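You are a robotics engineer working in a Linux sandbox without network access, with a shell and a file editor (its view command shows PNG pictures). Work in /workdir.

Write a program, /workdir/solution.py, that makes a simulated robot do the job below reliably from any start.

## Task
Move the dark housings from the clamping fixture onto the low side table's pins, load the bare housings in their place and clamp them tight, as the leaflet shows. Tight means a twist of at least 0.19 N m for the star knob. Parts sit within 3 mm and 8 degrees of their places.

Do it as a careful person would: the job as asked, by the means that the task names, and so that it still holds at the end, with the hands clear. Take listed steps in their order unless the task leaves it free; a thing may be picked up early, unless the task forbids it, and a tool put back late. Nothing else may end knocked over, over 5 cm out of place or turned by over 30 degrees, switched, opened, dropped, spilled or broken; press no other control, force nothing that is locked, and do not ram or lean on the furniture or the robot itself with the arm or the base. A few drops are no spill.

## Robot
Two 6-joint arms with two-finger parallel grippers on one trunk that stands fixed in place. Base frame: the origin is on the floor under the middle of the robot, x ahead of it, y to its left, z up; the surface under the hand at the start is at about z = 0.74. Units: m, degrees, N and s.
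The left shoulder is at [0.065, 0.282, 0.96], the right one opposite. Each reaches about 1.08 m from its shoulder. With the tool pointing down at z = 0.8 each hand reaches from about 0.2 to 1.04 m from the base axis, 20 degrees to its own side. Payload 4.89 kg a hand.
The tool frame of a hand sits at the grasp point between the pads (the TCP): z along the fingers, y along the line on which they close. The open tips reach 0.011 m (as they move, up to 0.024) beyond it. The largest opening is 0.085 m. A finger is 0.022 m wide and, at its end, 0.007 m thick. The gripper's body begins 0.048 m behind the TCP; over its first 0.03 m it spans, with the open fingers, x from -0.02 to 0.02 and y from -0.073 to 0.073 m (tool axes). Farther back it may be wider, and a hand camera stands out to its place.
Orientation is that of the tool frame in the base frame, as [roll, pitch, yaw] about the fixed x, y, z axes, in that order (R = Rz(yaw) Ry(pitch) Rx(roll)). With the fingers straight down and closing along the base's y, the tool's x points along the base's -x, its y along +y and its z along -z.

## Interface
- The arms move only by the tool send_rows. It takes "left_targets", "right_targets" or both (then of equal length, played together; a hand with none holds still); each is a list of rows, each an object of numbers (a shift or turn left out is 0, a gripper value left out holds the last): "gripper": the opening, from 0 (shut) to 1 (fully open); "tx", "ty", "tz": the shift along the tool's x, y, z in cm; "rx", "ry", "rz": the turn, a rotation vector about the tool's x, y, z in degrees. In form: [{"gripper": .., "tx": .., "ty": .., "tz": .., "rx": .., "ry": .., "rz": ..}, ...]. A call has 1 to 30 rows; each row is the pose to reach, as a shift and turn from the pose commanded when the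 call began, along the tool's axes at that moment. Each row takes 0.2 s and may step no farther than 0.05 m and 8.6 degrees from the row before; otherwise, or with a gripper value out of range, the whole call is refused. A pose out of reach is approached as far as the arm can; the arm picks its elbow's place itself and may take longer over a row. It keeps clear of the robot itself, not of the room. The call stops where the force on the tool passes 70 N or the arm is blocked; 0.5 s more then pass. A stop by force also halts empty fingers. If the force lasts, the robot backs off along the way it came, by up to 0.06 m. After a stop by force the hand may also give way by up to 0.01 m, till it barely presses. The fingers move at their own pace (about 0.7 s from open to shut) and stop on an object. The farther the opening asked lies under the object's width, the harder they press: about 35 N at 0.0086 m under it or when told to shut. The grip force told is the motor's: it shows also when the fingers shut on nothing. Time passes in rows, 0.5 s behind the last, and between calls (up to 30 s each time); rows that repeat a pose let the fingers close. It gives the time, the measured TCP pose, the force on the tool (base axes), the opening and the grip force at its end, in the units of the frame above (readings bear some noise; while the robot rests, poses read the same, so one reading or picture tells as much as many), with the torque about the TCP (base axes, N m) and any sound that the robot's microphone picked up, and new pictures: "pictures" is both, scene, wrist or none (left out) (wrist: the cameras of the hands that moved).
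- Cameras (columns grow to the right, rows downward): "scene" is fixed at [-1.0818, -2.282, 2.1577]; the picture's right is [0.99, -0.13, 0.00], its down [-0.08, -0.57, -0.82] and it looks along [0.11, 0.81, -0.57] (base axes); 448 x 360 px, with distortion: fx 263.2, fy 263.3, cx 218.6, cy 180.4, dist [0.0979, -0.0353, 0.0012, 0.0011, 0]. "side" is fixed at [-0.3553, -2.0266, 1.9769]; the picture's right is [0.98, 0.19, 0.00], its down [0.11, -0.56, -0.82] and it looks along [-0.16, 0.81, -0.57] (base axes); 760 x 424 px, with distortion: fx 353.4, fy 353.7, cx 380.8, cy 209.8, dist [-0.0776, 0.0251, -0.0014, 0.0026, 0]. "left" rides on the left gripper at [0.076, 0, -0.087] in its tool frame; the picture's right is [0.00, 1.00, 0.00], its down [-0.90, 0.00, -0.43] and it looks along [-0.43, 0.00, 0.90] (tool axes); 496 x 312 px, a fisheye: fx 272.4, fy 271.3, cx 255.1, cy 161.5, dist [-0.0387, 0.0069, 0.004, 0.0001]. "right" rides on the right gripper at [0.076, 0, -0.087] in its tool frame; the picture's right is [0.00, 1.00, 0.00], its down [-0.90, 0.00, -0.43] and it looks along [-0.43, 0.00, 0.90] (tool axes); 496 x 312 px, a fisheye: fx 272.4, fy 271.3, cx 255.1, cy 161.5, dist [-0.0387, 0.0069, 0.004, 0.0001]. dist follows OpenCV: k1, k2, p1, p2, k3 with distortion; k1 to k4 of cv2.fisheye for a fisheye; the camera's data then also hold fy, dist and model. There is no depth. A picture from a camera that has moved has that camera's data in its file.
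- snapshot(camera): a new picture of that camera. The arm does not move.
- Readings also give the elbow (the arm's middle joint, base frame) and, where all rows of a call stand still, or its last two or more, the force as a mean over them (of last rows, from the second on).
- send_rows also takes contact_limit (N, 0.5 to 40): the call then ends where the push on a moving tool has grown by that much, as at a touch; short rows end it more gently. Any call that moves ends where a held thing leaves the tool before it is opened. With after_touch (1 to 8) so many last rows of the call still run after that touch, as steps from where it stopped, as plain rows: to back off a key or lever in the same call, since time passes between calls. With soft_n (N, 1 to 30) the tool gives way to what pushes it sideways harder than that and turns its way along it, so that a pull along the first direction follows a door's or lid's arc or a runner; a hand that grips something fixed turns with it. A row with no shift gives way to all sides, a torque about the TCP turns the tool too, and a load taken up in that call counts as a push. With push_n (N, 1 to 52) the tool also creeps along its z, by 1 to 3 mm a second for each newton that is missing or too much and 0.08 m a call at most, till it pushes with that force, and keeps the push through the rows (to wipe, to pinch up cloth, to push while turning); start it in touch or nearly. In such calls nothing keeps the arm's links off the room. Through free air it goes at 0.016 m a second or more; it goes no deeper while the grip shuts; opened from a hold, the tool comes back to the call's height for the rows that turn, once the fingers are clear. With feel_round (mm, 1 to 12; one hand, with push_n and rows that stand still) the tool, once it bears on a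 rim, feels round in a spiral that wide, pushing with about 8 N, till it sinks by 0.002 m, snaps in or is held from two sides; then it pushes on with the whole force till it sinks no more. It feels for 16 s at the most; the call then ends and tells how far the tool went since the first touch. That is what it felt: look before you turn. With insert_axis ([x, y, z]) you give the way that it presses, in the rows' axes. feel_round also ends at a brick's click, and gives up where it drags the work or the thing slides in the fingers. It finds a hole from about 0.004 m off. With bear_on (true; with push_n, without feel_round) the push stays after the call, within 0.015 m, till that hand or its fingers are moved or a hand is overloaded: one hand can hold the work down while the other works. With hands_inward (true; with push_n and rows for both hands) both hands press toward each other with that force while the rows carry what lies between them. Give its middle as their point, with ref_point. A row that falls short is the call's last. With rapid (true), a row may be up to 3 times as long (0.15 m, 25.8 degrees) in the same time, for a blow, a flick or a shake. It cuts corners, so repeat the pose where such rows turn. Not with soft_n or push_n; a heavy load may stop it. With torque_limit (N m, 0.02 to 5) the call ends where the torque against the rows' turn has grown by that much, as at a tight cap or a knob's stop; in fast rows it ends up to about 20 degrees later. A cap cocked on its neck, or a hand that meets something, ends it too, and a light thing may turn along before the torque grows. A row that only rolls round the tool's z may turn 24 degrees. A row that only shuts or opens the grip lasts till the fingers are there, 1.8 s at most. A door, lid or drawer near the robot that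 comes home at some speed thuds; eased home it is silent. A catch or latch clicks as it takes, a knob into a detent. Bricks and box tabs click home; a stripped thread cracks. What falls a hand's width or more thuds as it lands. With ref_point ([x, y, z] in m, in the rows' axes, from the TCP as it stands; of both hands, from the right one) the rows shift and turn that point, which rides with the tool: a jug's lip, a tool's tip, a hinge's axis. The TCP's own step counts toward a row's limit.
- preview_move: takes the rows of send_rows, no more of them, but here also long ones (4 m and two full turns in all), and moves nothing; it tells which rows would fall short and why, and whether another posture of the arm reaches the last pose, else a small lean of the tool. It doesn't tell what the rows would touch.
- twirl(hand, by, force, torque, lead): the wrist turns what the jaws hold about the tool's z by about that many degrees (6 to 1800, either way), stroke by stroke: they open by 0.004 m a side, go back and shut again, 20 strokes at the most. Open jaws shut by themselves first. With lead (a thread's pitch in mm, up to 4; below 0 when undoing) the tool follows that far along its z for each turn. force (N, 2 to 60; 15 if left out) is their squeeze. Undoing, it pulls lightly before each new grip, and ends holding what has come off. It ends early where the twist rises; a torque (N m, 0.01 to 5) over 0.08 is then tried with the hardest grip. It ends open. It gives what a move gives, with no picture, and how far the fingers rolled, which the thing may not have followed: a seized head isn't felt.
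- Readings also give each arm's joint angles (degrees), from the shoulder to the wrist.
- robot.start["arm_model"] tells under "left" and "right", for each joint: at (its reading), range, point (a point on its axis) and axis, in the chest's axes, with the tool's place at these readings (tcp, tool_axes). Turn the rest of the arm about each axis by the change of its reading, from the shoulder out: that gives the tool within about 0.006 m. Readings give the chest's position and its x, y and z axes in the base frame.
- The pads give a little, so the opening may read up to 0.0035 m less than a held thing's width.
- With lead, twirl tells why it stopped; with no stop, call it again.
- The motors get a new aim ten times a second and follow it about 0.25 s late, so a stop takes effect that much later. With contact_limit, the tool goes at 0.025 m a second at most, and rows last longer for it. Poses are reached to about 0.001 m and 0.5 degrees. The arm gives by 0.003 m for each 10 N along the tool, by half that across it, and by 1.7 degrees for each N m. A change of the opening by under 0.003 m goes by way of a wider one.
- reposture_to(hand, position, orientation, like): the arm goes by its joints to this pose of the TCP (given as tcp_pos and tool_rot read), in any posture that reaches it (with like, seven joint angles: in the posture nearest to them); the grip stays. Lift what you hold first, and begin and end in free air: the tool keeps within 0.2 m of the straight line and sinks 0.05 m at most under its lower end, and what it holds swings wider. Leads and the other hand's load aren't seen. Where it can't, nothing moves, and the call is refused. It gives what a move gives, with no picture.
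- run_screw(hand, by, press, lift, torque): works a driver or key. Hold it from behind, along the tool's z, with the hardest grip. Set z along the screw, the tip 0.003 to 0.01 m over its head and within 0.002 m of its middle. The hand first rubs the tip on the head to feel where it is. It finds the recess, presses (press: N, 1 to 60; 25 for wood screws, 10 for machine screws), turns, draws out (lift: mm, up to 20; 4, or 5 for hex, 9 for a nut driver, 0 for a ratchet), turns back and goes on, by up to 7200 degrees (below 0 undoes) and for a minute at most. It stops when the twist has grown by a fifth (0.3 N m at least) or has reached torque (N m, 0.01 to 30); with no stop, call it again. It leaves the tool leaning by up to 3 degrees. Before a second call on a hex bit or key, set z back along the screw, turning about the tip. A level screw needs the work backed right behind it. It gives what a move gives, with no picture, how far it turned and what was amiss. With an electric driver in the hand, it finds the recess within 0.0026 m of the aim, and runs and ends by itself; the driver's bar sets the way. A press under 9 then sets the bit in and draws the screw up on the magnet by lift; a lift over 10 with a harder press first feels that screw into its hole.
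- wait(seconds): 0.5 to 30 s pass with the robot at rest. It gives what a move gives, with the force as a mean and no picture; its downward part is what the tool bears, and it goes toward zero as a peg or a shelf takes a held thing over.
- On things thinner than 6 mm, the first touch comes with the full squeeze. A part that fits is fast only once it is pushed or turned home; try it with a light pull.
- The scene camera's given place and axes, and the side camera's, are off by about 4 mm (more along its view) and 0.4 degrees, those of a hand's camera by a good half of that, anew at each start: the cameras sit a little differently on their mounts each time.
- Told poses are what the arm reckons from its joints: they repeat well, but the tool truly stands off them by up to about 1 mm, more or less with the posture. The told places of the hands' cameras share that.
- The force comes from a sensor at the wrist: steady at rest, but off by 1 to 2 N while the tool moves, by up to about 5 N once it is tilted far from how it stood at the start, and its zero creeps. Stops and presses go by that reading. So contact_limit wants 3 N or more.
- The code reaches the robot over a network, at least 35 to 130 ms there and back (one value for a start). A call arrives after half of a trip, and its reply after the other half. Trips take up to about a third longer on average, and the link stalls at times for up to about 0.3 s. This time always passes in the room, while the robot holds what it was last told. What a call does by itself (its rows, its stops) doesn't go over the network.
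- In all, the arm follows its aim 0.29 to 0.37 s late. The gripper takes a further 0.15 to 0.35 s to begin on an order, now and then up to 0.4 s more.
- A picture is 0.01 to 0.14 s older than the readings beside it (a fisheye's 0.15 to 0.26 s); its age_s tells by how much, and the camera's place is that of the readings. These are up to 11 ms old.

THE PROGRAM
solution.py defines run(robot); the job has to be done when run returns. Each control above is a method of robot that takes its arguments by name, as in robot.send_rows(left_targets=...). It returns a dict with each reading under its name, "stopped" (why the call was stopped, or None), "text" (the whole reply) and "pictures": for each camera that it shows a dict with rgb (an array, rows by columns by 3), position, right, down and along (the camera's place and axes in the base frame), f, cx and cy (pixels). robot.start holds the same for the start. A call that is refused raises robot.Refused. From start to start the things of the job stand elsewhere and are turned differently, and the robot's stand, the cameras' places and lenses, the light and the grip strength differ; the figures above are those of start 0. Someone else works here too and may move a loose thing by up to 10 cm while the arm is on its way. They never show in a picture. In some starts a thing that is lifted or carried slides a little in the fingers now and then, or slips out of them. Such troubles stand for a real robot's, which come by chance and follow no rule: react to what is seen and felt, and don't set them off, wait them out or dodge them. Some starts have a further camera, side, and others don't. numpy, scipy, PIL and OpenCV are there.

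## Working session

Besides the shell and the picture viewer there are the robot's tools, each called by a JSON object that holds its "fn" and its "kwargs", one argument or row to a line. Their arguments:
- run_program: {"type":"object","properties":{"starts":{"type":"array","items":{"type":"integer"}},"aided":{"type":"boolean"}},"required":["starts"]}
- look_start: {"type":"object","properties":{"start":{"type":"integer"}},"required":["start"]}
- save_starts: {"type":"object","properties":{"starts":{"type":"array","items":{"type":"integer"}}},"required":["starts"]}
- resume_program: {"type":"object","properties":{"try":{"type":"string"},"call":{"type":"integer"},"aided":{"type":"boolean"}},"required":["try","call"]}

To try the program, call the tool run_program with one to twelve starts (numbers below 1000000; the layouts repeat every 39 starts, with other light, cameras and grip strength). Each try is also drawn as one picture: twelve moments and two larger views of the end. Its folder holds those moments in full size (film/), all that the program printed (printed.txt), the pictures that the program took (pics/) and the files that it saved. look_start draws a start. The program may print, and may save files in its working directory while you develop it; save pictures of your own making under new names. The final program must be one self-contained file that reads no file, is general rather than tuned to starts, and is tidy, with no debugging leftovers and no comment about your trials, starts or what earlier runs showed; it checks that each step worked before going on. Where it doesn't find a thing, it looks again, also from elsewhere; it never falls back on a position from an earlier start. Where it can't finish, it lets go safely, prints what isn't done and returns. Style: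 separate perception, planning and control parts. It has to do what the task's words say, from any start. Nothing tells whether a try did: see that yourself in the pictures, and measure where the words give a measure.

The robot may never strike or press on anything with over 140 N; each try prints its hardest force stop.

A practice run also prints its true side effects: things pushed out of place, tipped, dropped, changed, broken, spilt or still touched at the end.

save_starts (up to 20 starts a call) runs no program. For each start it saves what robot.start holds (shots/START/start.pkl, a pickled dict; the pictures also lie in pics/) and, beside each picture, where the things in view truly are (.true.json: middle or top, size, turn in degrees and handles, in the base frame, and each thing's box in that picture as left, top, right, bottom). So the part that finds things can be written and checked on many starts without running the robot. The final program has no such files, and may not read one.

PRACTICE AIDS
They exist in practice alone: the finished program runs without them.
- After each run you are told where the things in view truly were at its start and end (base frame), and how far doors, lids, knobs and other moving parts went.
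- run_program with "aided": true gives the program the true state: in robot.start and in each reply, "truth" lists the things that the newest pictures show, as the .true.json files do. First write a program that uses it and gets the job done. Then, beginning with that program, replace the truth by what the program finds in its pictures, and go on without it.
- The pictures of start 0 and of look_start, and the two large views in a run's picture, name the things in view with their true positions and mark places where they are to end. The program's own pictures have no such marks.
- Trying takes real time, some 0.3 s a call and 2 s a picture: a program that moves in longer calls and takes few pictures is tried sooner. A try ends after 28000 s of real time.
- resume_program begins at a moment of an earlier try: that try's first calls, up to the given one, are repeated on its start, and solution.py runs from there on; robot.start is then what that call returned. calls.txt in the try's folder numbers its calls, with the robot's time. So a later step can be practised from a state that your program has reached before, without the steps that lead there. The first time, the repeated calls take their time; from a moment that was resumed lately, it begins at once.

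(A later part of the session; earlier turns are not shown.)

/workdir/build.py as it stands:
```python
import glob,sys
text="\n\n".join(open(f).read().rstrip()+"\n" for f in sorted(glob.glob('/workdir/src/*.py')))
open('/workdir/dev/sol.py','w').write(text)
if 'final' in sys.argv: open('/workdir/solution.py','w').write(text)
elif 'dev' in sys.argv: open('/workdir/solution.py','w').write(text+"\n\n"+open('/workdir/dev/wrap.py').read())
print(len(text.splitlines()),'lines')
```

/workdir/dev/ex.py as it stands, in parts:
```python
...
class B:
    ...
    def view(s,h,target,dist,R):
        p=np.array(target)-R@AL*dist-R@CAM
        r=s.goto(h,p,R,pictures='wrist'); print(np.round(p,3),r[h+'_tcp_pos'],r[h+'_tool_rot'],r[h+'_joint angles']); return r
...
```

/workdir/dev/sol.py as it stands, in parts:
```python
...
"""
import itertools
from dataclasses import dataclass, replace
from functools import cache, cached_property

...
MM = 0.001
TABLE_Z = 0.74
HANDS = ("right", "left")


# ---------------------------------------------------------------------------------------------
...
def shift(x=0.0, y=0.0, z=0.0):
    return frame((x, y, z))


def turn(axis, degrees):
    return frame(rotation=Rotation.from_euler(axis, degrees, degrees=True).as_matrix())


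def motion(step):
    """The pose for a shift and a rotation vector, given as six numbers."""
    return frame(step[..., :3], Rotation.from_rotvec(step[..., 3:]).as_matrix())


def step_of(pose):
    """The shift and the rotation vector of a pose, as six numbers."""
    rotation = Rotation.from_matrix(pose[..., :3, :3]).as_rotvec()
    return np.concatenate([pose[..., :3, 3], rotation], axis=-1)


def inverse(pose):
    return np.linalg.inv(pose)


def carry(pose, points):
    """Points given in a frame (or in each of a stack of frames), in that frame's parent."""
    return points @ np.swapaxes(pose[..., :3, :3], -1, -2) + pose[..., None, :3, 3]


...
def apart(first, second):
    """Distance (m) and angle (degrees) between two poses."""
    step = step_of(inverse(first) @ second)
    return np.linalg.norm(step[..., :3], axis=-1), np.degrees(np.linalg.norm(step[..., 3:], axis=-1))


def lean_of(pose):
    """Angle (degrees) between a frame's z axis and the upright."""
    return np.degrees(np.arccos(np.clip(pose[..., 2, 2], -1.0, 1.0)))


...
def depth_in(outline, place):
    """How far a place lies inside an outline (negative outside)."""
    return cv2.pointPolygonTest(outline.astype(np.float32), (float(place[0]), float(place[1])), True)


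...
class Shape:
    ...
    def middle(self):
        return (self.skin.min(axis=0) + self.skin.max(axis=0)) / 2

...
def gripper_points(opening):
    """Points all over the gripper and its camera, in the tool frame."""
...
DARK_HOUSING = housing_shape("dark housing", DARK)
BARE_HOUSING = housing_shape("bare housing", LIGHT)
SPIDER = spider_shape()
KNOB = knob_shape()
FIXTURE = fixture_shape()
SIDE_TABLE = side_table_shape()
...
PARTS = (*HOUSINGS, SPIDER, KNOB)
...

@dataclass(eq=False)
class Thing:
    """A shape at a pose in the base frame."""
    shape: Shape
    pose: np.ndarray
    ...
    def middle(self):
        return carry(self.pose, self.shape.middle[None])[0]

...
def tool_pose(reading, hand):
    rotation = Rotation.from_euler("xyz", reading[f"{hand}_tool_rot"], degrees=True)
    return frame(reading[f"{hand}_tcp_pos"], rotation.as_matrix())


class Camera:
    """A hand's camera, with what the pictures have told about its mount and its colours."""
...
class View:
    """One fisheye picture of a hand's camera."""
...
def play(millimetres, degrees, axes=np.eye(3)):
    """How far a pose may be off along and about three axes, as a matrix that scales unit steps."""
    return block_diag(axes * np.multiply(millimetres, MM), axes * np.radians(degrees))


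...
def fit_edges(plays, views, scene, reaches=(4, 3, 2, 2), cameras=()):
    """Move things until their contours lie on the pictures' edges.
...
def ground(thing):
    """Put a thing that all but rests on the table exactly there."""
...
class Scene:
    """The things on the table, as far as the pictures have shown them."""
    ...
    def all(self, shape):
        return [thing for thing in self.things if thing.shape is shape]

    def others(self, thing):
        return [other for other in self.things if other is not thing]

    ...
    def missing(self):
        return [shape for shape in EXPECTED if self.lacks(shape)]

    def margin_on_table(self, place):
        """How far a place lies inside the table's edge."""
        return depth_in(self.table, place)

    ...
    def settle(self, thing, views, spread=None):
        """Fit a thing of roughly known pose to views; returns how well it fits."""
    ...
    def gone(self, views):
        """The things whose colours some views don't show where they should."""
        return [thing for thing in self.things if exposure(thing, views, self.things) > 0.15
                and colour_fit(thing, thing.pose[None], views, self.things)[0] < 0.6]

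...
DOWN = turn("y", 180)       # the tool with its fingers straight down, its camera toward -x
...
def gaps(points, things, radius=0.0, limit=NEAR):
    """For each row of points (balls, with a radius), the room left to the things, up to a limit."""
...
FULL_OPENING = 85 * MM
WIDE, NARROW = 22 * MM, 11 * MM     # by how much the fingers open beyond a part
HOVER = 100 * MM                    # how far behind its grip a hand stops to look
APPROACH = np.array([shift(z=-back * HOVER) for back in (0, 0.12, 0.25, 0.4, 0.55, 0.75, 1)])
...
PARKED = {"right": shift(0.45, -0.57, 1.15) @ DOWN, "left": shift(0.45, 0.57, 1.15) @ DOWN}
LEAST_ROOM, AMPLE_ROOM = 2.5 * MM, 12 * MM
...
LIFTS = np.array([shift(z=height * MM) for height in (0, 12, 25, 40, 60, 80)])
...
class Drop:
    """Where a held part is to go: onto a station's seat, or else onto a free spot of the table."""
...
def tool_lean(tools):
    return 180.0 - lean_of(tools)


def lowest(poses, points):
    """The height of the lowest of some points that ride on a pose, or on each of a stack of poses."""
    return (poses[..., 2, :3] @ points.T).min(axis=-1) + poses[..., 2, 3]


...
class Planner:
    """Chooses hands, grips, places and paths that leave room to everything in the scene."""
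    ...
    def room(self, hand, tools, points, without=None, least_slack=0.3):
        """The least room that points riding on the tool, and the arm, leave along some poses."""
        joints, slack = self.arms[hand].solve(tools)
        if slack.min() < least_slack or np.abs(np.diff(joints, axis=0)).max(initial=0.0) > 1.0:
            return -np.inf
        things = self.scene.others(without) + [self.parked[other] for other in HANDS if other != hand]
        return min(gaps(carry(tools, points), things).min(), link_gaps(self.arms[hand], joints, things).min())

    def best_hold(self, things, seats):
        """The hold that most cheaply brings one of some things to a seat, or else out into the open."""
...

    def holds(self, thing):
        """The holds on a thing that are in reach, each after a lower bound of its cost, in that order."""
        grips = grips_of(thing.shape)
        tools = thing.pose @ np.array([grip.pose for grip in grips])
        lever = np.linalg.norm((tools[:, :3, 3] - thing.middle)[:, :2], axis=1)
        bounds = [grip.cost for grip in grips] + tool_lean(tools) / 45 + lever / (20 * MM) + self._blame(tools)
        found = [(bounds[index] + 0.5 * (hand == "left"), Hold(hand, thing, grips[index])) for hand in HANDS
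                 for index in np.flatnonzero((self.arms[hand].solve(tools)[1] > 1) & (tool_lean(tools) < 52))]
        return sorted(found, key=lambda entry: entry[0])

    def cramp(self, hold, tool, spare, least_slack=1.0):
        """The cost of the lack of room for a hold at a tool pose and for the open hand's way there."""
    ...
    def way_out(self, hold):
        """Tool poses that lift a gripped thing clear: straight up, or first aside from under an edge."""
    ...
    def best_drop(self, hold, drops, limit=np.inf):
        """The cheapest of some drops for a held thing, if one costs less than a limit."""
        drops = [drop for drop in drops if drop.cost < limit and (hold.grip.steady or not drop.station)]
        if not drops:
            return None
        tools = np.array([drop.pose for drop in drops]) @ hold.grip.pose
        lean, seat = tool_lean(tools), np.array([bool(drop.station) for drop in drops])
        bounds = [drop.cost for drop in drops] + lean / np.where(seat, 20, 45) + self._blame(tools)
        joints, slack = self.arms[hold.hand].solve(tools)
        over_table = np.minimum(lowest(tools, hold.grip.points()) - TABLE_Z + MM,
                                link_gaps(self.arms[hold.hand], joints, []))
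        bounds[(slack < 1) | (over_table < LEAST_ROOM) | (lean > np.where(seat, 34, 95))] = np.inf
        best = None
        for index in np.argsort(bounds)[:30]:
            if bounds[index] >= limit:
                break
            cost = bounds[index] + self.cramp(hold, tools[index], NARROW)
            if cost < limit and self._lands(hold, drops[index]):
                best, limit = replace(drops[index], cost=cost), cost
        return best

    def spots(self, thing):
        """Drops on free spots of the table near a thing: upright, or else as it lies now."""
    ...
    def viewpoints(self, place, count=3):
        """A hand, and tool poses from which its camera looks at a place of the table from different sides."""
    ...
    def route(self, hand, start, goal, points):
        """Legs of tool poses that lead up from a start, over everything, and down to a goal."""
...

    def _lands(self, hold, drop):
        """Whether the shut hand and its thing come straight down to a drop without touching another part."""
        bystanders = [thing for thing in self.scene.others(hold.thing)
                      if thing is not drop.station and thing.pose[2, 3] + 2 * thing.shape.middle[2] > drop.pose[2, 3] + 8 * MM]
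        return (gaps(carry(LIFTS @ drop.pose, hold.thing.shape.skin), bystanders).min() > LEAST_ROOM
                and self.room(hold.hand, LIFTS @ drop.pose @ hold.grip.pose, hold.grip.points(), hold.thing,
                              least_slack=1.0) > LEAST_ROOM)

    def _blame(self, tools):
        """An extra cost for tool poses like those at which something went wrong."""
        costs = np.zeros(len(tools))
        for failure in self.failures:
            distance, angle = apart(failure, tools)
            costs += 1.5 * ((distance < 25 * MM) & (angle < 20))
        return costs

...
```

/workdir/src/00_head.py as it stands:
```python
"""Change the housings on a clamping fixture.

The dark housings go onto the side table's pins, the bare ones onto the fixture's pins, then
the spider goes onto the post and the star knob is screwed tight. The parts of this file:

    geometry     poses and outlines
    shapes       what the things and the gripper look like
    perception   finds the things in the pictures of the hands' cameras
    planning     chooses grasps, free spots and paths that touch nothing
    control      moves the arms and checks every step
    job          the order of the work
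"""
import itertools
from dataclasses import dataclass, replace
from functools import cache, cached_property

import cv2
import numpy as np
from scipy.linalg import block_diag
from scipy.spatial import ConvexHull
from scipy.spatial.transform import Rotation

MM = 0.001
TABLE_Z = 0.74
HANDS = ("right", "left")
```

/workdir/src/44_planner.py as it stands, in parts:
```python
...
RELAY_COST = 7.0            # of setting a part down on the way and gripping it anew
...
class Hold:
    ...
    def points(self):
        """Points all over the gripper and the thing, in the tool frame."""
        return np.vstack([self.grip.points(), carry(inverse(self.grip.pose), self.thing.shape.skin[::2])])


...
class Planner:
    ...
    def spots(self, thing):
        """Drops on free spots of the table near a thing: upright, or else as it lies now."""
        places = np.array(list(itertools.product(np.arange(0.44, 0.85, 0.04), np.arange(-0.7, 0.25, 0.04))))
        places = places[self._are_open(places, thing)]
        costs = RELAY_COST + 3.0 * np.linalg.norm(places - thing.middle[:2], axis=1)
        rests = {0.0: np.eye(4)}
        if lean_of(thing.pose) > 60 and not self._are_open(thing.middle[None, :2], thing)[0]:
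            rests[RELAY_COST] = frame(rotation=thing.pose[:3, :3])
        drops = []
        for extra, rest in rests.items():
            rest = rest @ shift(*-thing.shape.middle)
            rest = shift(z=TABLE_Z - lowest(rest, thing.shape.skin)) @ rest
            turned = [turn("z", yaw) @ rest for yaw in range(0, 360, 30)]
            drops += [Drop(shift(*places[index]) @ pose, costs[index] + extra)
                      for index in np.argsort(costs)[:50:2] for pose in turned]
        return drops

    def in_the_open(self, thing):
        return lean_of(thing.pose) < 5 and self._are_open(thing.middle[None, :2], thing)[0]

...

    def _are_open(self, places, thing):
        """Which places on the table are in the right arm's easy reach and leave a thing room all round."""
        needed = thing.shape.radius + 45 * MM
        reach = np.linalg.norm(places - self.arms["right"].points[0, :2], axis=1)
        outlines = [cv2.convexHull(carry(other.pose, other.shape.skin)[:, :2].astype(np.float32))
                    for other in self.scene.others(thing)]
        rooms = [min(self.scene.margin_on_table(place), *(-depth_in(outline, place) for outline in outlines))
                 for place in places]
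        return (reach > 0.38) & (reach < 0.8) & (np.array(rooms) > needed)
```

```bash
cd /workdir && python3 - <<'E'
p='src/44_planner.py'; s=open(p).read()
a=s.index("    def _are_open"); 
s=s[:a]+'''    def _openness(self, places, thing):
        """How much more than the least room places on the table leave a thing, within the right arm's reach."""
        reach = np.linalg.norm(places - self.arms["right"].points[0, :2], axis=1)
        outlines = [cv2.convexHull(carry(other.pose, other.shape.skin)[:, :2].astype(np.float32))
                    for other in self.scene.others(thing)]
        rooms = [min([self.scene.margin_on_table(place)] + [-depth_in(outline, place) for outline in outlines])
                 for place in places]
        return np.min([np.subtract(rooms, max(thing.shape.radius + 13 * MM, 75 * MM)), reach - 0.35, 0.83 - reach],
                      axis=0)
'''
s=s.replace('''        places = np.array(list(itertools.product(np.arange(0.44, 0.85, 0.04), np.arange(-0.7, 0.25, 0.04))))
        places = places[self._are_open(places, thing)]
        costs = RELAY_COST + 3.0 * np.linalg.norm(places - thing.middle[:2], axis=1)
''','''        places = np.array(list(itertools.product(np.arange(0.38, 0.87, 0.03), np.arange(-0.78, 0.28, 0.03))))
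        places = places[self._openness(places, thing) > 8 * MM]
        if not len(places):
            return []
        costs = RELAY_COST + 3.0 * np.linalg.norm(places - thing.middle[:2], axis=1)
        costs += np.maximum(40 * MM - self._openness(places, thing), 0.0) / (12 * MM)
''')
s=s.replace("not self._are_open(thing.middle[None, :2], thing)[0]:","self._openness(thing.middle[None, :2], thing)[0] < 0:")
s=s.replace("and self._are_open(thing.middle[None, :2], thing)[0]","and self._openness(thing.middle[None, :2], thing)[0] > 0")
s=s.replace("np.argsort(costs)[:50:2]","np.argsort(costs)[:75:3]")
open(p,'w').write(s)
E
python3 build.py; export OMP_NUM_THREADS=1 OPENBLAS_NUM_THREADS=1; (python3 tmp/t9.py 22 24 4 5 1017 1021 1022 1029 > tmp/o1 2>&1 &  python3 tmp/t9.py 1033 1035 1037 1044 1030 1015 1016 1048 > tmp/o2 2>&1; wait); cat tmp/o1 tmp/o2 | sed 's/ housing//; s/  */ /g' | grep -v spider | cut -c1-170
```

```text
1222 lines
22 13 moves 10s
 dark (0.4186 -0.3078 0.7664) yaw 89.1 lean 91.2 left yaw60 tilt45 z48 sp22 lean46->45 cost 14.8 RELAY (0.4100 -0.0300 0.7820) yaw 0.0 lean 0.0 aside 0 0.7s
 dark (0.7376 -0.3682 0.7665) yaw 92.8 lean 91.3 right yaw-60 tilt90 z42 sp22 lean1->1 cost 23.9 RELAY (0.4400 -0.0300 0.7665) yaw -117.2 lean 91.3 aside 0 0.6s
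 dark (0.4400 -0.0300 0.7665) yaw -117.2 lean 91.3 right yaw120 tilt75 z44 sp22 lean16->75 cost 16.7 RELAY (0.4400 -0.0300 0.7820) yaw -30.0 lean 0.0 aside 0 0.4s
24 12 moves 9s
 dark (0.4200 -0.3908 0.7662) yaw -49.5 lean 90.7 right yaw105 tilt75 z44 sp22 lean18->75 cost 18.0 RELAY (0.3800 -0.6600 0.7820) yaw 120.0 lean 0.0 aside 0 1.9s
 dark (0.4212 -0.2686 0.7662) yaw -54.9 lean 90.8 left yaw-75 tilt45 z48 sp22 lean46->45 cost 15.5 RELAY (0.3800 0.0600 0.7820) yaw -90.0 lean 0.0 aside 0 0.7s
4 12 moves 10s
 bare (0.9951 0.0195 0.7820) yaw -56.1 lean 0.0 left yaw-165 tilt30 z53 sp22 lean30->30 cost 11.0 RELAY (0.7100 0.0000 0.7820) yaw -150.0 lean 0.0 aside 0 1.2s
5 10 moves 10s
 dark (0.7236 -0.2054 0.7678) yaw -94.9 lean 93.7 right yaw60 tilt90 z42 sp22 lean4->4 cost 24.0 RELAY (0.3800 0.1200 0.7678) yaw 115.1 lean 93.7 aside 0 1.0s
 STUCK dark ['dark housing (0.3800 0.1200 0.7678) yaw 115.1 lean 93.7']
1017 11 moves 7s
1021 10 moves 11s
1022 11 moves 8s
 dark (0.4660 -0.0973 0.7662) yaw 107.7 lean 90.9 left yaw-120 tilt45 z59 sp11 lean46->45 cost 17.5 RELAY (0.4100 -0.1800 0.7820) yaw 0.0 lean 0.0 aside 0 1.2s
1029 14 moves 8s
 dark (0.8178 -0.3455 0.7673) yaw 87.9 lean 92.8 right yaw-60 tilt75 z55 sp22 lean19->19 cost 23.2 RELAY (0.4700 -0.4200 0.7673) yaw 27.9 lean 92.8 aside 0 0.7s
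 dark (0.4700 -0.4200 0.7673) yaw 27.9 lean 92.8 right yaw-60 tilt45 z48 sp22 lean48->45 cost 14.0 RELAY (0.4700 -0.4200 0.7820) yaw 0.0 lean 0.0 aside 0 0.3s
 bare (0.9503 0.0162 0.7820) yaw -65.1 lean 0.0 left yaw180 tilt30 z53 sp22 lean30->30 cost 10.4 RELAY (0.7100 0.0000 0.7820) yaw -150.0 lean 0.0 aside 0 1.5s
1033 11 moves 9s
 dark (0.5204 -0.3090 0.7667) yaw -78.4 lean 91.2 left yaw-60 tilt45 z48 sp22 lean46->45 cost 14.2 RELAY (0.4700 -0.3300 0.7820) yaw 30.0 lean 0.0 aside 0 0.5s
1035 9 moves 7s
 STUCK dark ['dark housing (0.4745 -0.1228 0.7665) yaw 73.7 lean 91.4']
1037 14 moves 10s
 dark (0.8772 -0.5065 0.7820) yaw 119.6 lean 0.0 right yaw-150 tilt0 z53 sp11 lean0->0 cost 5.2 seat aside 0 2.1s
 dark (0.5700 -0.3971 0.7666) yaw 87.6 lean 90.9 left yaw60 tilt45 z48 sp22 lean46->45 cost 14.2 RELAY (0.5000 -0.3900 0.7820) yaw 180.0 lean 0.0 aside 0 1.0s
 dark (0.8709 -0.3633 0.7671) yaw -89.7 lean 92.5 right yaw60 tilt90 z42 sp22 lean3->3 cost 23.7 RELAY (0.5000 -0.3600 0.7671) yaw 120.3 lean 92.5 aside 0 0.8s
 dark (0.5000 -0.3600 0.7671) yaw 120.3 lean 92.5 right yaw-120 tilt75 z44 sp22 lean18->75 cost 16.7 RELAY (0.5000 -0.3600 0.7820) yaw 30.0 lean 0.0 aside 0 0.6s
1044 11 moves 8s
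 dark (0.4755 -0.2960 0.7671) yaw 117.3 lean 90.8 left yaw60 tilt45 z48 sp22 lean46->45 cost 16.7 RELAY (0.4100 -0.2400 0.7820) yaw 150.0 lean 0.0 aside 0 1.5s
1030 10 moves 8s
1015 10 moves 7s
1016 10 moves 13s
 dark (0.6345 -0.3352 0.7933) yaw -29.9 lean 11.5 right yaw-45 tilt15 z85 sp22 lean5->15 cost 7.5 seat aside 0 6.6s
1048 10 moves 8s
```

```bash
cd /workdir && ls runs/009_start0 runs/011_start0; tail -12 runs/011_start0/calls.txt | cut -c1-220; tail -25 runs/011_start0/printed.txt | cut -c1-260;  tail -12 runs/009_start0/printed.txt | cut -c1-400
```

```text
runs/009_start0:
calls.txt
film
film.png
log.pkl
pics
printed.txt
solution.py

runs/011_start0:
calls.txt
film
film.png
log.pkl
pics
printed.txt
solution.py
45 86.0 s wait
46 87.6 s send_rows
47 88.7 s wait
48 91.3 s wait
49 93.0 s send_rows
50 94.1 s wait
51 96.7 s wait
52 98.3 s send_rows
53 99.4 s wait
54 102.0 s wait
55 102.1 s preview_move
56 102.2 s preview_move
   71.5 [ 0.5484 -0.0995  0.9999] [-180.0, 0.1, 179.7]
   72.6 [ 0.5484 -0.0995  0.9999] [-180.0, 0.1, 179.7]
   75.2 [ 0.5484 -0.0995  0.9999] [-180.0, 0.1, 179.7]
[-0.1, 0, 0, 0]
   76.9 [ 0.5492 -0.0998  0.9999] [-180.0, 0.1, 179.7]
   78.0 [ 0.5492 -0.0998  0.9999] [-180.0, 0.1, 179.7]
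   80.6 [ 0.5492 -0.0998  0.9999] [-180.0, 0.1, 179.7]
[0, 0.05, 0, 0]
   82.3 [ 0.5492 -0.0998  0.9999] [-180.0, 0.1, 179.7]
   83.4 [ 0.5492 -0.0998  0.9999] [-180.0, 0.1, 179.7]
   86.0 [ 0.5492 -0.0998  0.9999] [-180.0, 0.1, 179.7]
[0, -0.05, 0, 0]
   87.6 [ 0.5492 -0.0998  0.9999] [-180.0, 0.1, 179.7]
   88.7 [ 0.5492 -0.0998  0.9999] [-180.0, 0.1, 179.7]
   91.3 [ 0.5493 -0.0998  0.9999] [-180.0, 0.1, 179.7]
[0, 0, 3, 0]
   93.0 [ 0.5492 -0.0996  0.97  ] [-180.0, 0.1, 179.7]
   94.1 [ 0.5492 -0.0996  0.9701] [-180.0, 0.1, 179.7]
   96.7 [ 0.5492 -0.0996  0.9701] [-180.0, 0.1, 179.7]
[0, 0, -3, 0]
   98.3 [ 0.5497 -0.0996  1.    ] [-180.0, 0.1, 179.7]
   99.4 [ 0.5497 -0.0996  0.9997] [-180.0, 0.1, 179.7]
   102.0 [ 0.5497 -0.0996  0.9998] [-180.0, 0.1, 179.7]
{'stopped': None, 'text': 'right hand would fall short: row 2 (row 2: joint 3 at its end (1 is at the shoulder); short by 0.271 m and 0.0 degrees; no clear posture reaches the last pose from here)', 'right hand would fall short': 'row 2 (row 2: joint 3 at its 
{'stopped': None, 'text': 'every row is in reach', 'every row is in reach': '', 'pictures': {}}
['t: 279.8', 'right_tcp_pos: [0.5749, -0.1001, 0.8999]', 'right_tool_rot: [-179.5, 0.2, -179.9]', 'right_wrist_force: [0.4, 0.5, -0.4]', 'right_mean force: [0.35, 0.15, -0.14]', 'right_wrist_torque: [-0.08, 0.04, 0.0]', 'right_gripper_width: 0.0516', 'right_finger_force: 0.0', 'right_joint angles: [19.3, 22.3, 0.0, 100.3, 122.6, 90.5, 19.3]', 'right_elbow: [0.21, -0.36, 1.353]', 'fingers rolled: 9
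{'stopped': None, 't': 279.8, 'fingers rolled': 900.0, 'strokes': 7, 'pictures': {}}
[{'name': 'star knob', 'centre': [0.575, -0.1, 0.885], 'size': [0.04, 0.034, 0.02], 'yaw': -60.0, 'tilt': 0, 'foot_top_z': [0.875, 0.895]}]
['t: 347.4', 'right_tcp_pos: [0.575, -0.1001, 0.8978]', 'right_tool_rot: [-179.6, 0.0, 179.8]', 'right_wrist_force: [-0.3, -0.3, 0.2]', 'right_mean force: [-0.21, -0.07, 0.23]', 'right_wrist_torque: [0.02, -0.05, 0.01]', 'right_gripper_width: 0.0516', 'right_finger_force: 0.0', 'right_joint angles: [19.3, 22.5, 0.0, 100.3, 122.7, 90.4, 19.4]', 'right_elbow: [0.2109, -0.3601, 1.353]', 'fingers roll
{'stopped': None, 't': 347.4, 'fingers rolled': 900.0, 'strokes': 7, 'pictures': {}}
[{'name': 'star knob', 'centre': [0.575, -0.1, 0.882], 'size': [0.04, 0.034, 0.02], 'yaw': 120.0, 'tilt': 0, 'foot_top_z': [0.872, 0.892]}]
['t: 386.3', 'right_tcp_pos: [0.5751, -0.0997, 0.8966]', 'right_tool_rot: [-179.7, -0.5, -118.7]', 'right_wrist_force: [0.1, 0.4, -0.1]', 'right_mean force: [0.1, 0.37, -0.01]', 'right_wrist_torque: [-0.08, 0.02, 0.0]', 'right_gripper_width: 0.0516', 'right_finger_force: 0.0', 'right_joint angles: [19.3, 22.7, 0.0, 100.3, 122.8, 90.6, -41.9]', 'right_elbow: [0.2119, -0.359, 1.3519]', 'fingers roll
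{'stopped': 'the twist at the wrist rose to the torque asked for', 't': 386.3, 'fingers rolled': 335.0, 'strokes': 5, 'pictures': {}}
[{'name': 'star knob', 'centre': [0.575, -0.1, 0.88], 'size': [0.04, 0.034, 0.02], 'yaw': 121.0, 'tilt': 0, 'foot_top_z': [0.87, 0.89]}]
```

```bash
cd /workdir && python3 - <<'E'
p='src/44_planner.py'; s=open(p).read()
s=s.replace('''        if lean_of(thing.pose) > 60 and self._openness(thing.middle[None, :2], thing)[0] < 0:
''','''        if lean_of(thing.pose) > 60:
''')
s=s.replace('''            if cost < limit and self._lands(hold, drops[index]):
''','''            if cost < limit and self._lands(hold, drops[index]) and self._leads_on(hold.thing, drops[index]):
''')
a=s.index("    def _lands"); b=s.index("    def _blame")
s=s[:a]+'''    def _lands(self, hold, drop):
        """Whether the shut hand and its thing come straight down to a drop without touching another part."""
        beside = [thing for thing in self.scene.others(hold.thing) if thing is not drop.station
                  and carry(thing.pose, thing.shape.skin)[:, 2].max() > drop.pose[2, 3] + 12 * MM]
        return (gaps(carry(LIFTS @ drop.pose, hold.thing.shape.skin), beside).min() > LEAST_ROOM
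                and self.room(hold.hand, LIFTS @ drop.pose @ hold.grip.pose, hold.grip.points(), hold.thing,
                              least_slack=1.0) > LEAST_ROOM)

    def _leads_on(self, thing, drop):
        """Whether a thing is upright at a drop, or lies there so that it can easily be stood up."""
        return lean_of(drop.pose) < 60 or any(
            self.cramp(replace(hold, thing=thing), hold.tool, hold.grip.spare) < 1.0
            for _, hold in self.holds(Thing(thing.shape, drop.pose)) if tool_lean(hold.grip.pose) < 50)

'''+s[b:]
open(p,'w').write(s)
E
cat > src/50_control.py <<'E'
# ---------------------------------------------------------------------------------------------
# Control: one arm
# ---------------------------------------------------------------------------------------------

class Trouble(Exception):
    """A step didn't go as planned."""


def eased(length):
    """Marks from 0 to a length, at most 1 apart, and closer together toward both ends."""
    for count in itertools.count(1):
        speeds = np.minimum(np.minimum(np.arange(count), np.arange(count)[::-1]) + 1, 3) / 3
        if speeds.sum() >= length:
            return np.cumsum(speeds) * length / speeds.sum()


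class Arm:
    """Moves one hand and keeps its latest readings."""

    ROW_TURN = np.radians(7.0)
    CALL_LENGTH = 14            # in full rows

    def __init__(self, robot, hand):
        self.robot, self.hand, self.reading = robot, hand, robot.start
        self.camera = Camera()
        self.opening = self.width       # as last ordered

    @property
    def pose(self):
        return tool_pose(self.reading, self.hand)

    @property
    def width(self):
        return self.reading[f"{self.hand}_gripper_width"]

    def follow(self, path, pace=40 * MM, guard=None):
        """Go through tool poses at a pace (m a row). With a guard (N), stop at a touch and tell so."""
        path = np.array([self.pose, *path])
        steps = step_of(inverse(path[:-1]) @ path[1:])
        lengths = 1e-6 + np.maximum(np.linalg.norm(steps[:, :3], axis=1) / pace,
                                    np.linalg.norm(steps[:, 3:], axis=1) / self.ROW_TURN)
        starts = np.cumsum(lengths) - lengths
        calls = int(np.ceil(lengths.sum() / self.CALL_LENGTH))
        for call in range(calls):
            marks = call * lengths.sum() / calls + eased(lengths.sum() / calls)
            index = np.searchsorted(starts, marks) - 1
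            poses = path[index] @ motion(steps[index] * ((marks - starts[index]) / lengths[index])[:, None])
            stopped = self._send(step_of(inverse(self.pose) @ poses), **({"contact_limit": guard} if guard else {}))
            if stopped and guard and "changed by as much as was asked" in stopped:
                return True
            distance, angle = apart(self.pose, poses[-1])
            if stopped or distance > 8 * MM or angle > 4:
                raise Trouble(f"the {self.hand} hand didn't get through: {stopped or 'it fell short'}")
        return False

    def set_opening(self, opening):
        opening = min(opening, FULL_OPENING)
        if abs(opening - self.opening) > 3 * MM:
            self.opening = opening
            self._call("send_rows", **{f"{self.hand}_targets": [{"gripper": float(opening / FULL_OPENING)}]})

    def look(self):
        self._send(np.zeros((1, 6)), pictures="wrist")
        return View(self.camera, self.reading, self.hand)

    def wait(self, seconds):
        self._call("wait", seconds=seconds)

    def screw(self, degrees, torque):
        """Turn what lies between the fingers down a thread; tells whether the twist rose to a torque."""
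        stopped = self._call("twirl", hand=self.hand, by=degrees, force=15, torque=torque, lead=THREAD_LEAD)
        self.opening = self.width
        return bool(stopped)

    def twist(self, degrees, torque):
        """Turn the tool slowly about its z, up to a torque; returns the twist (N m) at the end."""
        before = np.array(self.reading[f"{self.hand}_wrist_torque"])
        self._send(np.outer(np.linspace(0, np.radians(degrees), 16)[1:], (0, 0, 0, 0, 0, 1)), torque_limit=torque)
        return abs((self.reading[f"{self.hand}_wrist_torque"] - before) @ self.pose[:3, 2])

    def _send(self, steps, **options):
        rows = [dict(zip(("tx", "ty", "tz", "rx", "ry", "rz"), map(float, (*step[:3] * 100, *np.degrees(step[3:])))))
                for step in steps]
        return self._call("send_rows", **{f"{self.hand}_targets": rows}, **options)

    def _call(self, control, **arguments):
        try:
            self.reading = getattr(self.robot, control)(**arguments)
        except self.robot.Refused as refusal:
            raise Trouble(f"the robot refused: {refusal}") from refusal
        return self.reading["stopped"]
E
cat > src/52_worker.py <<'E'
# ---------------------------------------------------------------------------------------------
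# Control: looking, picking, placing and tightening
# ---------------------------------------------------------------------------------------------

# Where the cameras first look at the table from: x, y, turn about the upright, lean.
SURVEY = {"right": [(0.50, -0.62, 0, 10), (0.72, -0.62, -90, 10), (0.58, -0.28, -90, 10), (0.44, -0.30, 0, 15),
                    (0.55, -0.05, 0, 10), (0.76, -0.15, 90, 0), (0.78, -0.45, 90, 15)],
          "left": [(0.55, 0.22, 0, 10), (0.76, 0.05, 0, 0), (0.78, 0.15, -90, 10)]}
SURVEY_Z = 1.08
SEARCH = list(itertools.product((0.5, 0.8), (-0.65, -0.25, 0.15)))
CLOSE = shift(z=-55 * MM)       # from a grip to the last look before it


class Worker:
    """Carries out the steps of the job with both arms, and checks each by sight and touch."""

    def __init__(self, robot):
        self.scene = Scene()
        self.planner = Planner(self.scene, robot.start)
        self.arms = {hand: Arm(robot, hand) for hand in HANDS}
        self.first_views = [View(self.arms[hand].camera, robot.start, hand) for hand in HANDS]
        self.hold = None        # on the thing that is being carried
        self.focus = None       # the place on the table where the work goes on

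    def travel(self, hand, goal):
        """Take a hand over everything to a pose, once the other one is out of the way."""
        for other in HANDS:
            if other != hand:
                self.park(other)
        self._move(hand, goal)

    def park(self, hand):
        if apart(self.arms[hand].pose, PARKED[hand])[0] > 10 * MM:
            self._move(hand, PARKED[hand])

    def survey(self):
        """Look at the whole table, and then closer at each part of it while something is missing."""
        views = list(self.first_views)
        for hand, stations in SURVEY.items():
            views += self._views(hand, [shift(x, y, SURVEY_Z) @ turn("z", yaw) @ turn("y", lean) @ DOWN
                                        for x, y, yaw, lean in stations])
        self.scene.survey(views, calibrate=bool(self.first_views))
        self.first_views = []
        for place in SEARCH:
            if self.scene.missing():
                self.look_around(place)

    def look_around(self, place):
        views = self._views(*self.planner.viewpoints(place))
        if views:
            self.scene.survey(views)

    def pick(self, hold):
        """Grip a thing and lift it clear."""
        arm = self.arms[hold.hand]
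        with self._backing_out(hold):
            self._reach(hold)
            way = self.planner.way_out(hold)
            if way is None:
                raise Trouble(f"the {hold.thing.shape.name} has no way out")
            self._grip(hold)
            if arm.follow(way[1:], pace=5 * MM, guard=15):
                arm.follow(way[2::-1], pace=5 * MM, guard=8)
                raise Trouble(f"the {hold.thing.shape.name} is caught")
        self.scene.things.remove(hold.thing)
        self.hold = hold

    def place(self, seats):
        """Set the carried thing onto one of some seats or, failing that, onto a free spot."""
        hold, arm = self.hold, self.arms[self.hold.hand]
        self._measure_grip(arm.look())
        drop = self.planner.best_drop(hold, seats) or self.planner.best_drop(hold, self.planner.spots(hold.thing))
        if drop is None:
            raise Trouble(f"there is no place for the {hold.thing.shape.name}")
        self.focus = drop.pose[:2, 3]
        self.travel(hold.hand, shift(z=60 * MM) @ drop.pose @ hold.grip.pose)
        if drop.station:
            self._seat(drop)
        else:
            self._set_down(drop)
        self._let_go()
        self._confirm(hold.thing, [arm.look()], 8 * MM)

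    def tighten(self, hold):
        """Screw the knob down and prove its twist."""
        arm = self.arms[hold.hand]
        with self._backing_out(hold):
            self._reach(hold)
            if not any(arm.screw(900, 2 * TIGHT) for _ in range(5)):
                raise Trouble("the star knob doesn't get tight")
            self._grip(hold)
            twist = arm.twist(15, 2 * TIGHT)
            if twist < 1.5 * TIGHT:
                raise Trouble(f"the star knob gave way at {twist:.2f} N m")
        self._back_out(hold)
        self.scene.settle(hold.thing, [arm.look()], play((1, 1, 6), (0.5, 0.5, 20)))
        return twist

    def recover(self):
        """After a trouble, free the hands and see anew how things stand."""
        if self.hold:
            self.arms[self.hold.hand].wait(0.5)
            if self._still_held():
                self.place([])
        self.arms["right"].wait(2.5)
        if self.focus is not None:
            self.look_around(self.focus)
        if self.scene.missing():
            self.survey()

    def withdraw(self):
        """Put down what is still carried, right where it is if need be, and take the hands away."""
        if self.hold:
            with suppress(Trouble):
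                self.place([])
        if self.hold:
            arm = self.arms[self.hold.hand]
            with suppress(Trouble):
                arm.follow([shift(z=TABLE_Z - 5 * MM - lowest(arm.pose, self.hold.points)) @ arm.pose], 5 * MM, 5)
            self._let_go()
        for hand in HANDS:
            with suppress(Trouble):
                self.park(hand)

    def _move(self, hand, goal):
        arm = self.arms[hand]
        carried = self.hold and self.hold.hand == hand
        points = self.hold.points if carried else gripper_points(round(arm.opening, 3))
        legs = self.planner.route(hand, arm.pose, goal, points)
        if legs is None:
            self.planner.failures.append(goal)
            arm.follow([shift(z=30 * MM) @ arm.pose], guard=8)
            raise Trouble(f"the {hand} hand has no free way")
        for leg in legs:
            if np.max(apart(arm.pose, leg) / np.array([[2 * MM], [1.0]])) > 1:
                arm.follow(leg[1:])

    def _views(self, hand, tools):
        """Pictures from those of some tool poses that the hand gets to."""
        views = []
        for tool in tools:
            with suppress(Trouble):
                self.travel(hand, tool)
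                self.arms[hand].set_opening(FULL_OPENING)
                views.append(self.arms[hand].look())
        return views

    def _reach(self, hold):
        """Bring the open fingers around a thing, looking twice on the way that it stays put."""
        arm, thing = self.arms[hold.hand], hold.thing
        self.focus = thing.middle[:2]
        arm.set_opening(hold.grip.width + hold.grip.spare)
        self.travel(hold.hand, hold.tool @ APPROACH[-1])
        views = [arm.look()]
        self._confirm(thing, views, 8 * MM)
        if arm.follow([hold.tool @ CLOSE], 5 * MM, guard=6):
            raise Trouble(f"something is in the way of the {thing.shape.name}")
        views.append(arm.look())
        self._confirm(thing, views, 3 * MM)
        if self.planner.cramp(hold, hold.tool, hold.grip.spare, least_slack=0.3) == np.inf:
            raise Trouble(f"there is no room to grip the {thing.shape.name}")
        arm.follow([hold.tool @ CLOSE])
        if arm.follow([hold.tool], 5 * MM, guard=6) and apart(arm.pose, hold.tool)[0] > 3 * MM:
            raise Trouble(f"the fingers met something beside the {thing.shape.name}")

    def _confirm(self, thing, views, tolerance):
        """Refine a thing's pose; the newest view must show it about where it was thought to be."""
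        before = thing.middle
        self.scene.settle(thing, views, play((3, 3, 1.5), (2, 2, 4)))
        fit = self.scene.fit(thing, views[-1:])
        ground(thing)
        if fit < Scene.FAIR_FIT or np.linalg.norm(thing.middle - before) > tolerance:
            raise Trouble(f"the {thing.shape.name} isn't where it was expected")

    def _grip(self, hold):
        arm = self.arms[hold.hand]
        arm.set_opening(0.0)
        if abs(arm.width - hold.grip.width) > 6 * MM:
            raise Trouble(f"the fingers shut to {arm.width / MM:.0f} mm on the {hold.thing.shape.name}")

    @contextmanager
    def _backing_out(self, hold):
        """On a trouble within, remember where it was and take the hand back."""
        try:
            yield
        except Trouble:
            self.planner.failures.append(hold.tool)
            self._back_out(hold)
            raise

    def _back_out(self, hold):
        """Open the fingers a little and draw the hand back along them."""
        arm = self.arms[hold.hand]
        arm.set_opening(max(arm.opening, max(arm.width, hold.grip.width) + NARROW * (arm.opening == 0)))
        if apart(arm.pose, hold.tool)[0] < 0.9 * HOVER:
            arm.follow([arm.pose @ shift(z=apart(arm.pose, hold.tool)[0] - HOVER)], 15 * MM)

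    def _let_go(self):
        hold, self.hold = self.hold, None
        hold.thing.pose = self.arms[hold.hand].pose @ inverse(hold.grip.pose)
        ground(hold.thing)
        self.scene.things.append(hold.thing)
        self._back_out(hold)

    def _still_held(self):
        """Whether the carried thing is still between the fingers; if not, it counts as missing."""
        arm = self.arms[self.hold.hand]
        if arm.width < 10 * MM:
            self.focus, self.hold = arm.pose[:2, 3], None
        return self.hold is not None

    def _measure_grip(self, view):
        """See how the carried thing sits in the fingers; returns by how far that was off."""
        hold = self.hold
        name = hold.thing.shape.name
        if not self._still_held():
            raise Trouble(f"the {name} has slipped out")
        hold.thing.pose = before = view.tool @ inverse(hold.grip.pose)
        fit = self.scene.settle(hold.thing, [view], play((4, 0.6, 4), (0.7, 6, 5), view.tool[:3, :3]))
        if fit < Scene.FAIR_FIT:
            hold.thing.pose = before
            raise Trouble(f"the {name} doesn't show in the fingers as it should")
        hold.grip = replace(hold.grip, pose=inverse(hold.thing.pose) @ view.tool)
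        return np.abs(carry(hold.thing.pose - before, hold.thing.shape.skin)).max()

    def _seat(self, drop):
        """Line the carried thing up over a seat by sight, and lower it till touch tells that it is home."""
        hold, arm, station = self.hold, self.arms[self.hold.hand], drop.station
        seat, views = inverse(station.pose) @ drop.pose, []
        above = shift(z=LEAD_IN[hold.thing.shape] + 7 * MM)
        for aside in ((0, 0), (0, 0), (1, 0), (-1, 0), (0, 1), (0, -1)):
            for _ in range(4):
                views.append(arm.look())
                self._measure_grip(views[-1])
                fit_edges({station: play((1.5, 1.5, 0.05), (0.02, 0.02, 0.5))}, views[-3:],
                          self.scene.things + [hold.thing], (3, 2, 2))
                goal = shift(*np.multiply(aside, 1.2 * MM)) @ station.pose @ seat @ hold.grip.pose
                distance, angle = apart(arm.pose, above @ goal)
                if distance < 1.5 * MM and angle < 1.5:
                    break
                arm.follow([above @ goal], 5 * MM, guard=8)
            arm.follow([above @ goal])
            arm.follow([shift(z=-5 * MM) @ goal], 2.5 * MM, guard=8)
            if arm.pose[2, 3] - goal[2, 3] < 2.5 * MM:
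                return
            arm.follow([above @ goal], 10 * MM)
        self.planner.failures.append(goal)
        raise Trouble(f"the {hold.thing.shape.name} doesn't go onto its seat")

    def _set_down(self, drop):
        """Lower the carried thing onto the table."""
        hold, arm = self.hold, self.arms[self.hold.hand]
        self._measure_grip(arm.look())
        goal = drop.pose @ hold.grip.pose
        if not arm.follow([shift(z=25 * MM) @ goal], 5 * MM, guard=6):
            arm.follow([shift(z=-8 * MM) @ goal], 2.5 * MM, guard=5)
        if arm.pose[2, 3] - goal[2, 3] > 8 * MM:
            self.planner.failures.append(goal)
            raise Trouble(f"the {hold.thing.shape.name} met something on its way down")
E
cat > src/60_job.py <<'E'
# ---------------------------------------------------------------------------------------------
# The job
# ---------------------------------------------------------------------------------------------

@dataclass
class Step:
    """Parts of one shape go onto the seats of a station."""
    words: str
    shape: Shape
    station: Shape
    seats: list


STEPS = [Step("move the dark housings onto the side table's pins", DARK_HOUSING, SIDE_TABLE, SIDE_TABLE.seats),
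         Step("load the bare housings onto the fixture's pins", BARE_HOUSING, FIXTURE, FIXTURE.seats),
         Step("put the spider onto the post", SPIDER, FIXTURE, [shift(z=SPIDER_SEAT)]),
         Step("put the star knob onto the stud", KNOB, FIXTURE, [shift(z=KNOB_SEAT)])]
MOST_MOVES = 60


class Job:
    """Does the first step that the scene shows as undone, again and again, till none is left."""

    def __init__(self, robot):
        self.worker = Worker(robot)
        self.scene, self.planner = self.worker.scene, self.worker.planner
        self.twist = None       # that the knob has borne

    def do(self):
        self.worker.survey()
        troubled = False
        for _ in range(MOST_MOVES):
            try:
                if troubled or self.scene.missing():
                    self.worker.recover()
                troubled = False
                if not self.undone():
                    break
                self.advance()
            except Trouble as trouble:
                print(f"Trouble: {trouble}.")
                troubled = True
        self.worker.withdraw()

    def undone(self):
        """The words for all that is left to do."""
        left = [step.words for step in STEPS if len(self.seated(step)) < len(step.seats)]
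        return left + ["tighten the star knob"] * (self.twist is None)

    def seated(self, step):
        """Which part sits on which of a step's seats."""
        slack = KNOB_TRAVEL if step.shape is KNOB else 0.0
        found = {}
        for station, part in itertools.product(self.scene.all(step.station), self.scene.all(step.shape)):
            for index, seat in enumerate(step.seats):
                seats = station.pose @ seat @ turns_of(step.shape)
                offset = part.pose[:3, 3] - seats[0, :3, 3]
                offset[2] -= np.clip(offset[2], -slack, 0.0)
                if np.linalg.norm(offset) < 4.5 * MM and apart(part.pose, seats)[1].min() < 7:
                    found[index] = part
        return found

    def advance(self):
        for step in STEPS:
            seated = self.seated(step)
            if len(seated) < len(step.seats):
                return self.load(step, seated)
        knob = self.scene.all(KNOB)[0]
        hold = self.planner.best_grip(knob)
        if hold is None:
            raise Trouble("the star knob is out of reach")
        self.twist = self.worker.tighten(hold)
        return None

    def load(self, step, seated):
        """Bring one more part to its seat, or else make room for that."""
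        loose = [part for part in self.scene.all(step.shape) if part not in seated.values()]
        seats = [Drop(pose, station=station) for station in self.scene.all(step.station)
                 for index, seat in enumerate(step.seats) if index not in seated
                 for pose in station.pose @ seat @ turns_of(step.shape)]
        if not loose or not seats:
            raise Trouble(f"no {step.station.name if loose else step.shape.name} is in sight")
        hold = self.planner.best_hold(loose, seats)
        if hold is None:
            hold, seats = self.clearing(loose, seats), []
        self.worker.pick(hold)
        self.worker.place(seats)

    def clearing(self, loose, seats):
        """A hold on the nearest part that may be in the way of some others or of their seats."""
        done = [part for step in STEPS for part in self.seated(step).values()]
        blocked = np.array([part.middle for part in loose] + [seat.pose[:3, 3] for seat in seats])
        gap = {part: np.linalg.norm(blocked - part.middle, axis=1).min() for part in self.scene.things
               if part.shape in PARTS and part not in done + loose}
        for part in sorted(gap, key=gap.get):
            hold = gap[part] < 0.2 and self.planner.best_hold([part], [])
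            if hold:
                return hold
        self.worker.focus = loose[0].middle[:2]
        raise Trouble(f"no grip on the {loose[0].shape.name} is free")


def run(robot):
    job = Job(robot)
    job.do()
    if job.undone():
        print("Not done: " + "; ".join(job.undone()) + ".")
    else:
        print(f"Done: all parts are seated, and the star knob bore a twist of {job.twist:.2f} N m.")
E
python3 - <<'E'
p='src/00_head.py'; s=open(p).read()
s=s.replace("import itertools\n","import itertools\nfrom contextlib import contextmanager, suppress\n")
s=s.replace('HANDS = ("right", "left")\n','HANDS = ("right", "left")\nTIGHT = 0.19        # N m\n')
open(p,'w').write(s)
p='src/20_shapes.py'; s=open(p).read()
s=s.replace('''

@dataclass(eq=False)
class Thing:''','''
SPIDER_SEAT, KNOB_SEAT = 110 * MM, 138 * MM     # heights on the fixture; the knob's is where its thread starts
KNOB_TRAVEL = 8 * MM
THREAD_LEAD = 1.25                              # mm
LEAD_IN = {DARK_HOUSING: 15 * MM, BARE_HOUSING: 15 * MM, SPIDER: 34 * MM, KNOB: 6 * MM}    # from a pin's tip down


def turns_of(shape):
    """The turns about z in which a shape fits its seat."""
    return np.array([turn("z", yaw) for yaw in range(0, 360, 10 if shape is KNOB else 360 // shape.symmetry)])


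@dataclass(eq=False)
class Thing:''')
open(p,'w').write(s)
p='src/44_planner.py'; s=open(p).read()
s=s.replace('''    def holds(self, thing):''','''    def best_grip(self, thing):
        """The cheapest steady hold on a thing that stays where it is."""
        costs = [(bound + self.cramp(hold, hold.tool, hold.grip.spare), hold)
                 for bound, hold in self.holds(thing) if hold.grip.steady]
        cost, hold = min(costs, key=lambda entry: entry[0], default=(np.inf, None))
        return hold if cost < np.inf else None

    def holds(self, thing):''')
open(p,'w').write(s)
E
cat > dev/wrap.py <<'E'
# ---- development wrapper ----
import pickle as _pk, time as _tm, os as _os, traceback as _tb
_run=run; _LOG=[]; _OUT=open('dev.txt','w'); _S={}
def _p(*a):
    print(f"[{len(_LOG)} {_S.get('t',0):.0f}s]",*a,file=_OUT,flush=True)
def _ps(t):
    m=t.middle; R=t.pose[:3,:3]
    return f"{t.shape.name} ({m[0]:.4f} {m[1]:.4f} {m[2]:.4f}) yaw {np.degrees(np.arctan2(R[1,0],R[0,0])):.1f} lean {lean_of(t.pose):.1f}"
def _err(t):
    T=_S.get('truth') or []; T=T['things'] if isinstance(T,dict) else T
    T=[x for x in T if t.shape.name in x['name']]
    if not T: return ''
    x=min(T,key=lambda x:np.linalg.norm(t.middle-x['centre'])); R=t.pose[:3,:3]; m=360/t.shape.symmetry
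    dy=(np.degrees(np.arctan2(R[1,0],R[0,0]))-x['yaw']-(30 if t.shape is KNOB else 0)+m/2)%m-m/2
    return f"ERR {np.round((t.middle-x['centre'])*1e3,1)} dyaw {dy:.1f} lean {lean_of(t.pose):.1f}/{x['tilt']}"
def _gd(g):
    c=g.pose[:3,1]; return f"yaw{np.degrees(np.arctan2(-c[0],c[1])):.1f} tilt{180-lean_of(g.pose):.1f} at{np.round(g.pose[:3,3]*1e3,1)} sp{g.spare*1e3:.0f}"
class _Rec:
    def __init__(s,r): s._r=r; s.start=r.start; s.Refused=r.Refused; s._keep('start',{},r.start)
    def _keep(s,n,k,r):
        _S['t']=r.get('t',_S.get('t',0))
        if r.get('truth'): _S['truth']=r['truth']
        d={a:b for a,b in r.items() if a!='text'}; d['pictures']={h:v for h,v in (r.get('pictures') or {}).items() if h in HANDS}; d['call']=(n,k)
        with open('log.pks','ab') as f: _pk.dump(d,f)
        _LOG.append(n)
    def __getattr__(s,n):
        def f(**k):
            r=getattr(s._r,n)(**k); s._keep(n,k,r)
            if r.get('stopped'):
                h='left' if ('left_targets' in k or k.get('hand')=='left') else 'right'
                _p('  stop',r['stopped'][:70],r[h+'_tcp_pos'],'F',r[h+'_wrist_force'],'T',r[h+'_wrist_torque'])
            return r
        return f
def _hook(cls,name,after=None,before=None):
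    f=getattr(cls,name)
    def g(self,*a,**k):
        if before: before(self,*a,**k)
        try: r=f(self,*a,**k)
        except Trouble as e:
            if not getattr(e,'told',0): e.told=1; _p('!!',name,e)
            if after and name in('_confirm','_measure_grip'): after(self,None,*a,**k)
            raise
        if after: after(self,r,*a,**k)
        return r
    setattr(cls,name,g)
def _dump(w):
    with open('states.pks','ab') as f: _pk.dump((len(_LOG),[(t.shape.name,t.pose) for t in w.scene.things],{h:w.arms[h].camera.mount for h in HANDS},w.scene.table,w.hold and (w.hold.hand,w.hold.thing.shape.name,w.hold.grip.pose)),f)
_hook(Worker,'pick',before=lambda w,h:(_dump(w),_p('PICK',h.hand,_ps(h.thing),_gd(h.grip))))
_hook(Worker,'_confirm',lambda w,r,t,v,tol:_p('  confirm',_ps(t),f"fit {w.scene.fit(t,v[-1:]):.2f}",_err(t),'gone',[x.shape.name for x in w.scene.gone(v)]))
_hook(Worker,'_measure_grip',lambda w,r,v:w.hold and (_dump(w),_p('  grip',_gd(w.hold.grip),f"w {w.arms[w.hold.hand].width*1e3:.1f} fit {w.scene.fit(w.hold.thing,[v]):.2f}",_err(w.hold.thing))))
_hook(Worker,'_seat',lambda w,r,d:_p('  seated; station',np.round(d.station.pose[:2,3],4)),lambda w,d:_p(' SEAT',np.round(d.pose[:3,3],4),'station',np.round(d.station.pose[:2,3],4)))
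_hook(Worker,'_set_down',None,lambda w,d:_p(' RELAY',np.round(d.pose[:3,3],4),f"lean {lean_of(d.pose):.0f}"))
_hook(Worker,'tighten',lambda w,r,h:_p('TIGHT',r,_ps(h.thing),_err(h.thing)))
_hook(Worker,'recover',None,lambda w:_p('RECOVER'))
_hook(Worker,'_move'); _hook(Worker,'place'); _hook(Job,'advance')
_hook(Worker,'look_around',lambda w,r,p:(_dump(w),_p('LOOKED',np.round(p,2),'missing',[m.name for m in w.scene.missing()])))
_hook(Worker,'survey',lambda w,r:(_dump(w),_p('SURVEY missing',[m.name for m in w.scene.missing()])))
def run(robot):
    t=_tm.process_time()
    try: _run(_Rec(robot))
    except Exception: _p(_tb.format_exc()); raise
    finally: print(f'cpu {_tm.process_time()-t:.0f}s'); _p('END')
E
python3 build.py dev; export OMP_NUM_THREADS=1 OPENBLAS_NUM_THREADS=1; python3 tmp/t9.py 5 22 | sed 's/ housing//; s/  */ /g' | cut -c1-170; python3 -m pyflakes dev/sol.py 2>&1 | head
```

```text
1712 lines
5 12 moves 13s
 dark (0.7236 -0.2054 0.7678) yaw -94.9 lean 93.7 right yaw60 tilt90 z42 sp22 lean4->4 cost 24.0 RELAY (0.3800 0.1200 0.7678) yaw -34.9 lean 93.7 aside 0 0.9s
 dark (0.3800 0.1200 0.7678) yaw -34.9 lean 93.7 left yaw60 tilt45 z42 sp22 lean49->45 cost 13.5 RELAY (0.3800 0.1200 0.7820) yaw 30.0 lean 0.0 aside 0 0.2s
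22 13 moves 9s
 dark (0.4186 -0.3078 0.7664) yaw 89.1 lean 91.2 left yaw60 tilt45 z48 sp22 lean46->45 cost 14.8 RELAY (0.4100 -0.0300 0.7820) yaw 0.0 lean 0.0 aside 0 0.6s
 dark (0.7376 -0.3682 0.7665) yaw 92.8 lean 91.3 right yaw-60 tilt90 z42 sp22 lean1->1 cost 23.9 RELAY (0.4400 -0.0300 0.7665) yaw 122.8 lean 91.3 aside 0 1.2s
 dark (0.4400 -0.0300 0.7665) yaw 122.8 lean 91.3 right yaw-60 tilt45 z48 sp22 lean46->45 cost 14.0 RELAY (0.4400 -0.0300 0.7820) yaw 0.0 lean 0.0 aside 0 0.3s
python3.13: No module named pyflakes
```

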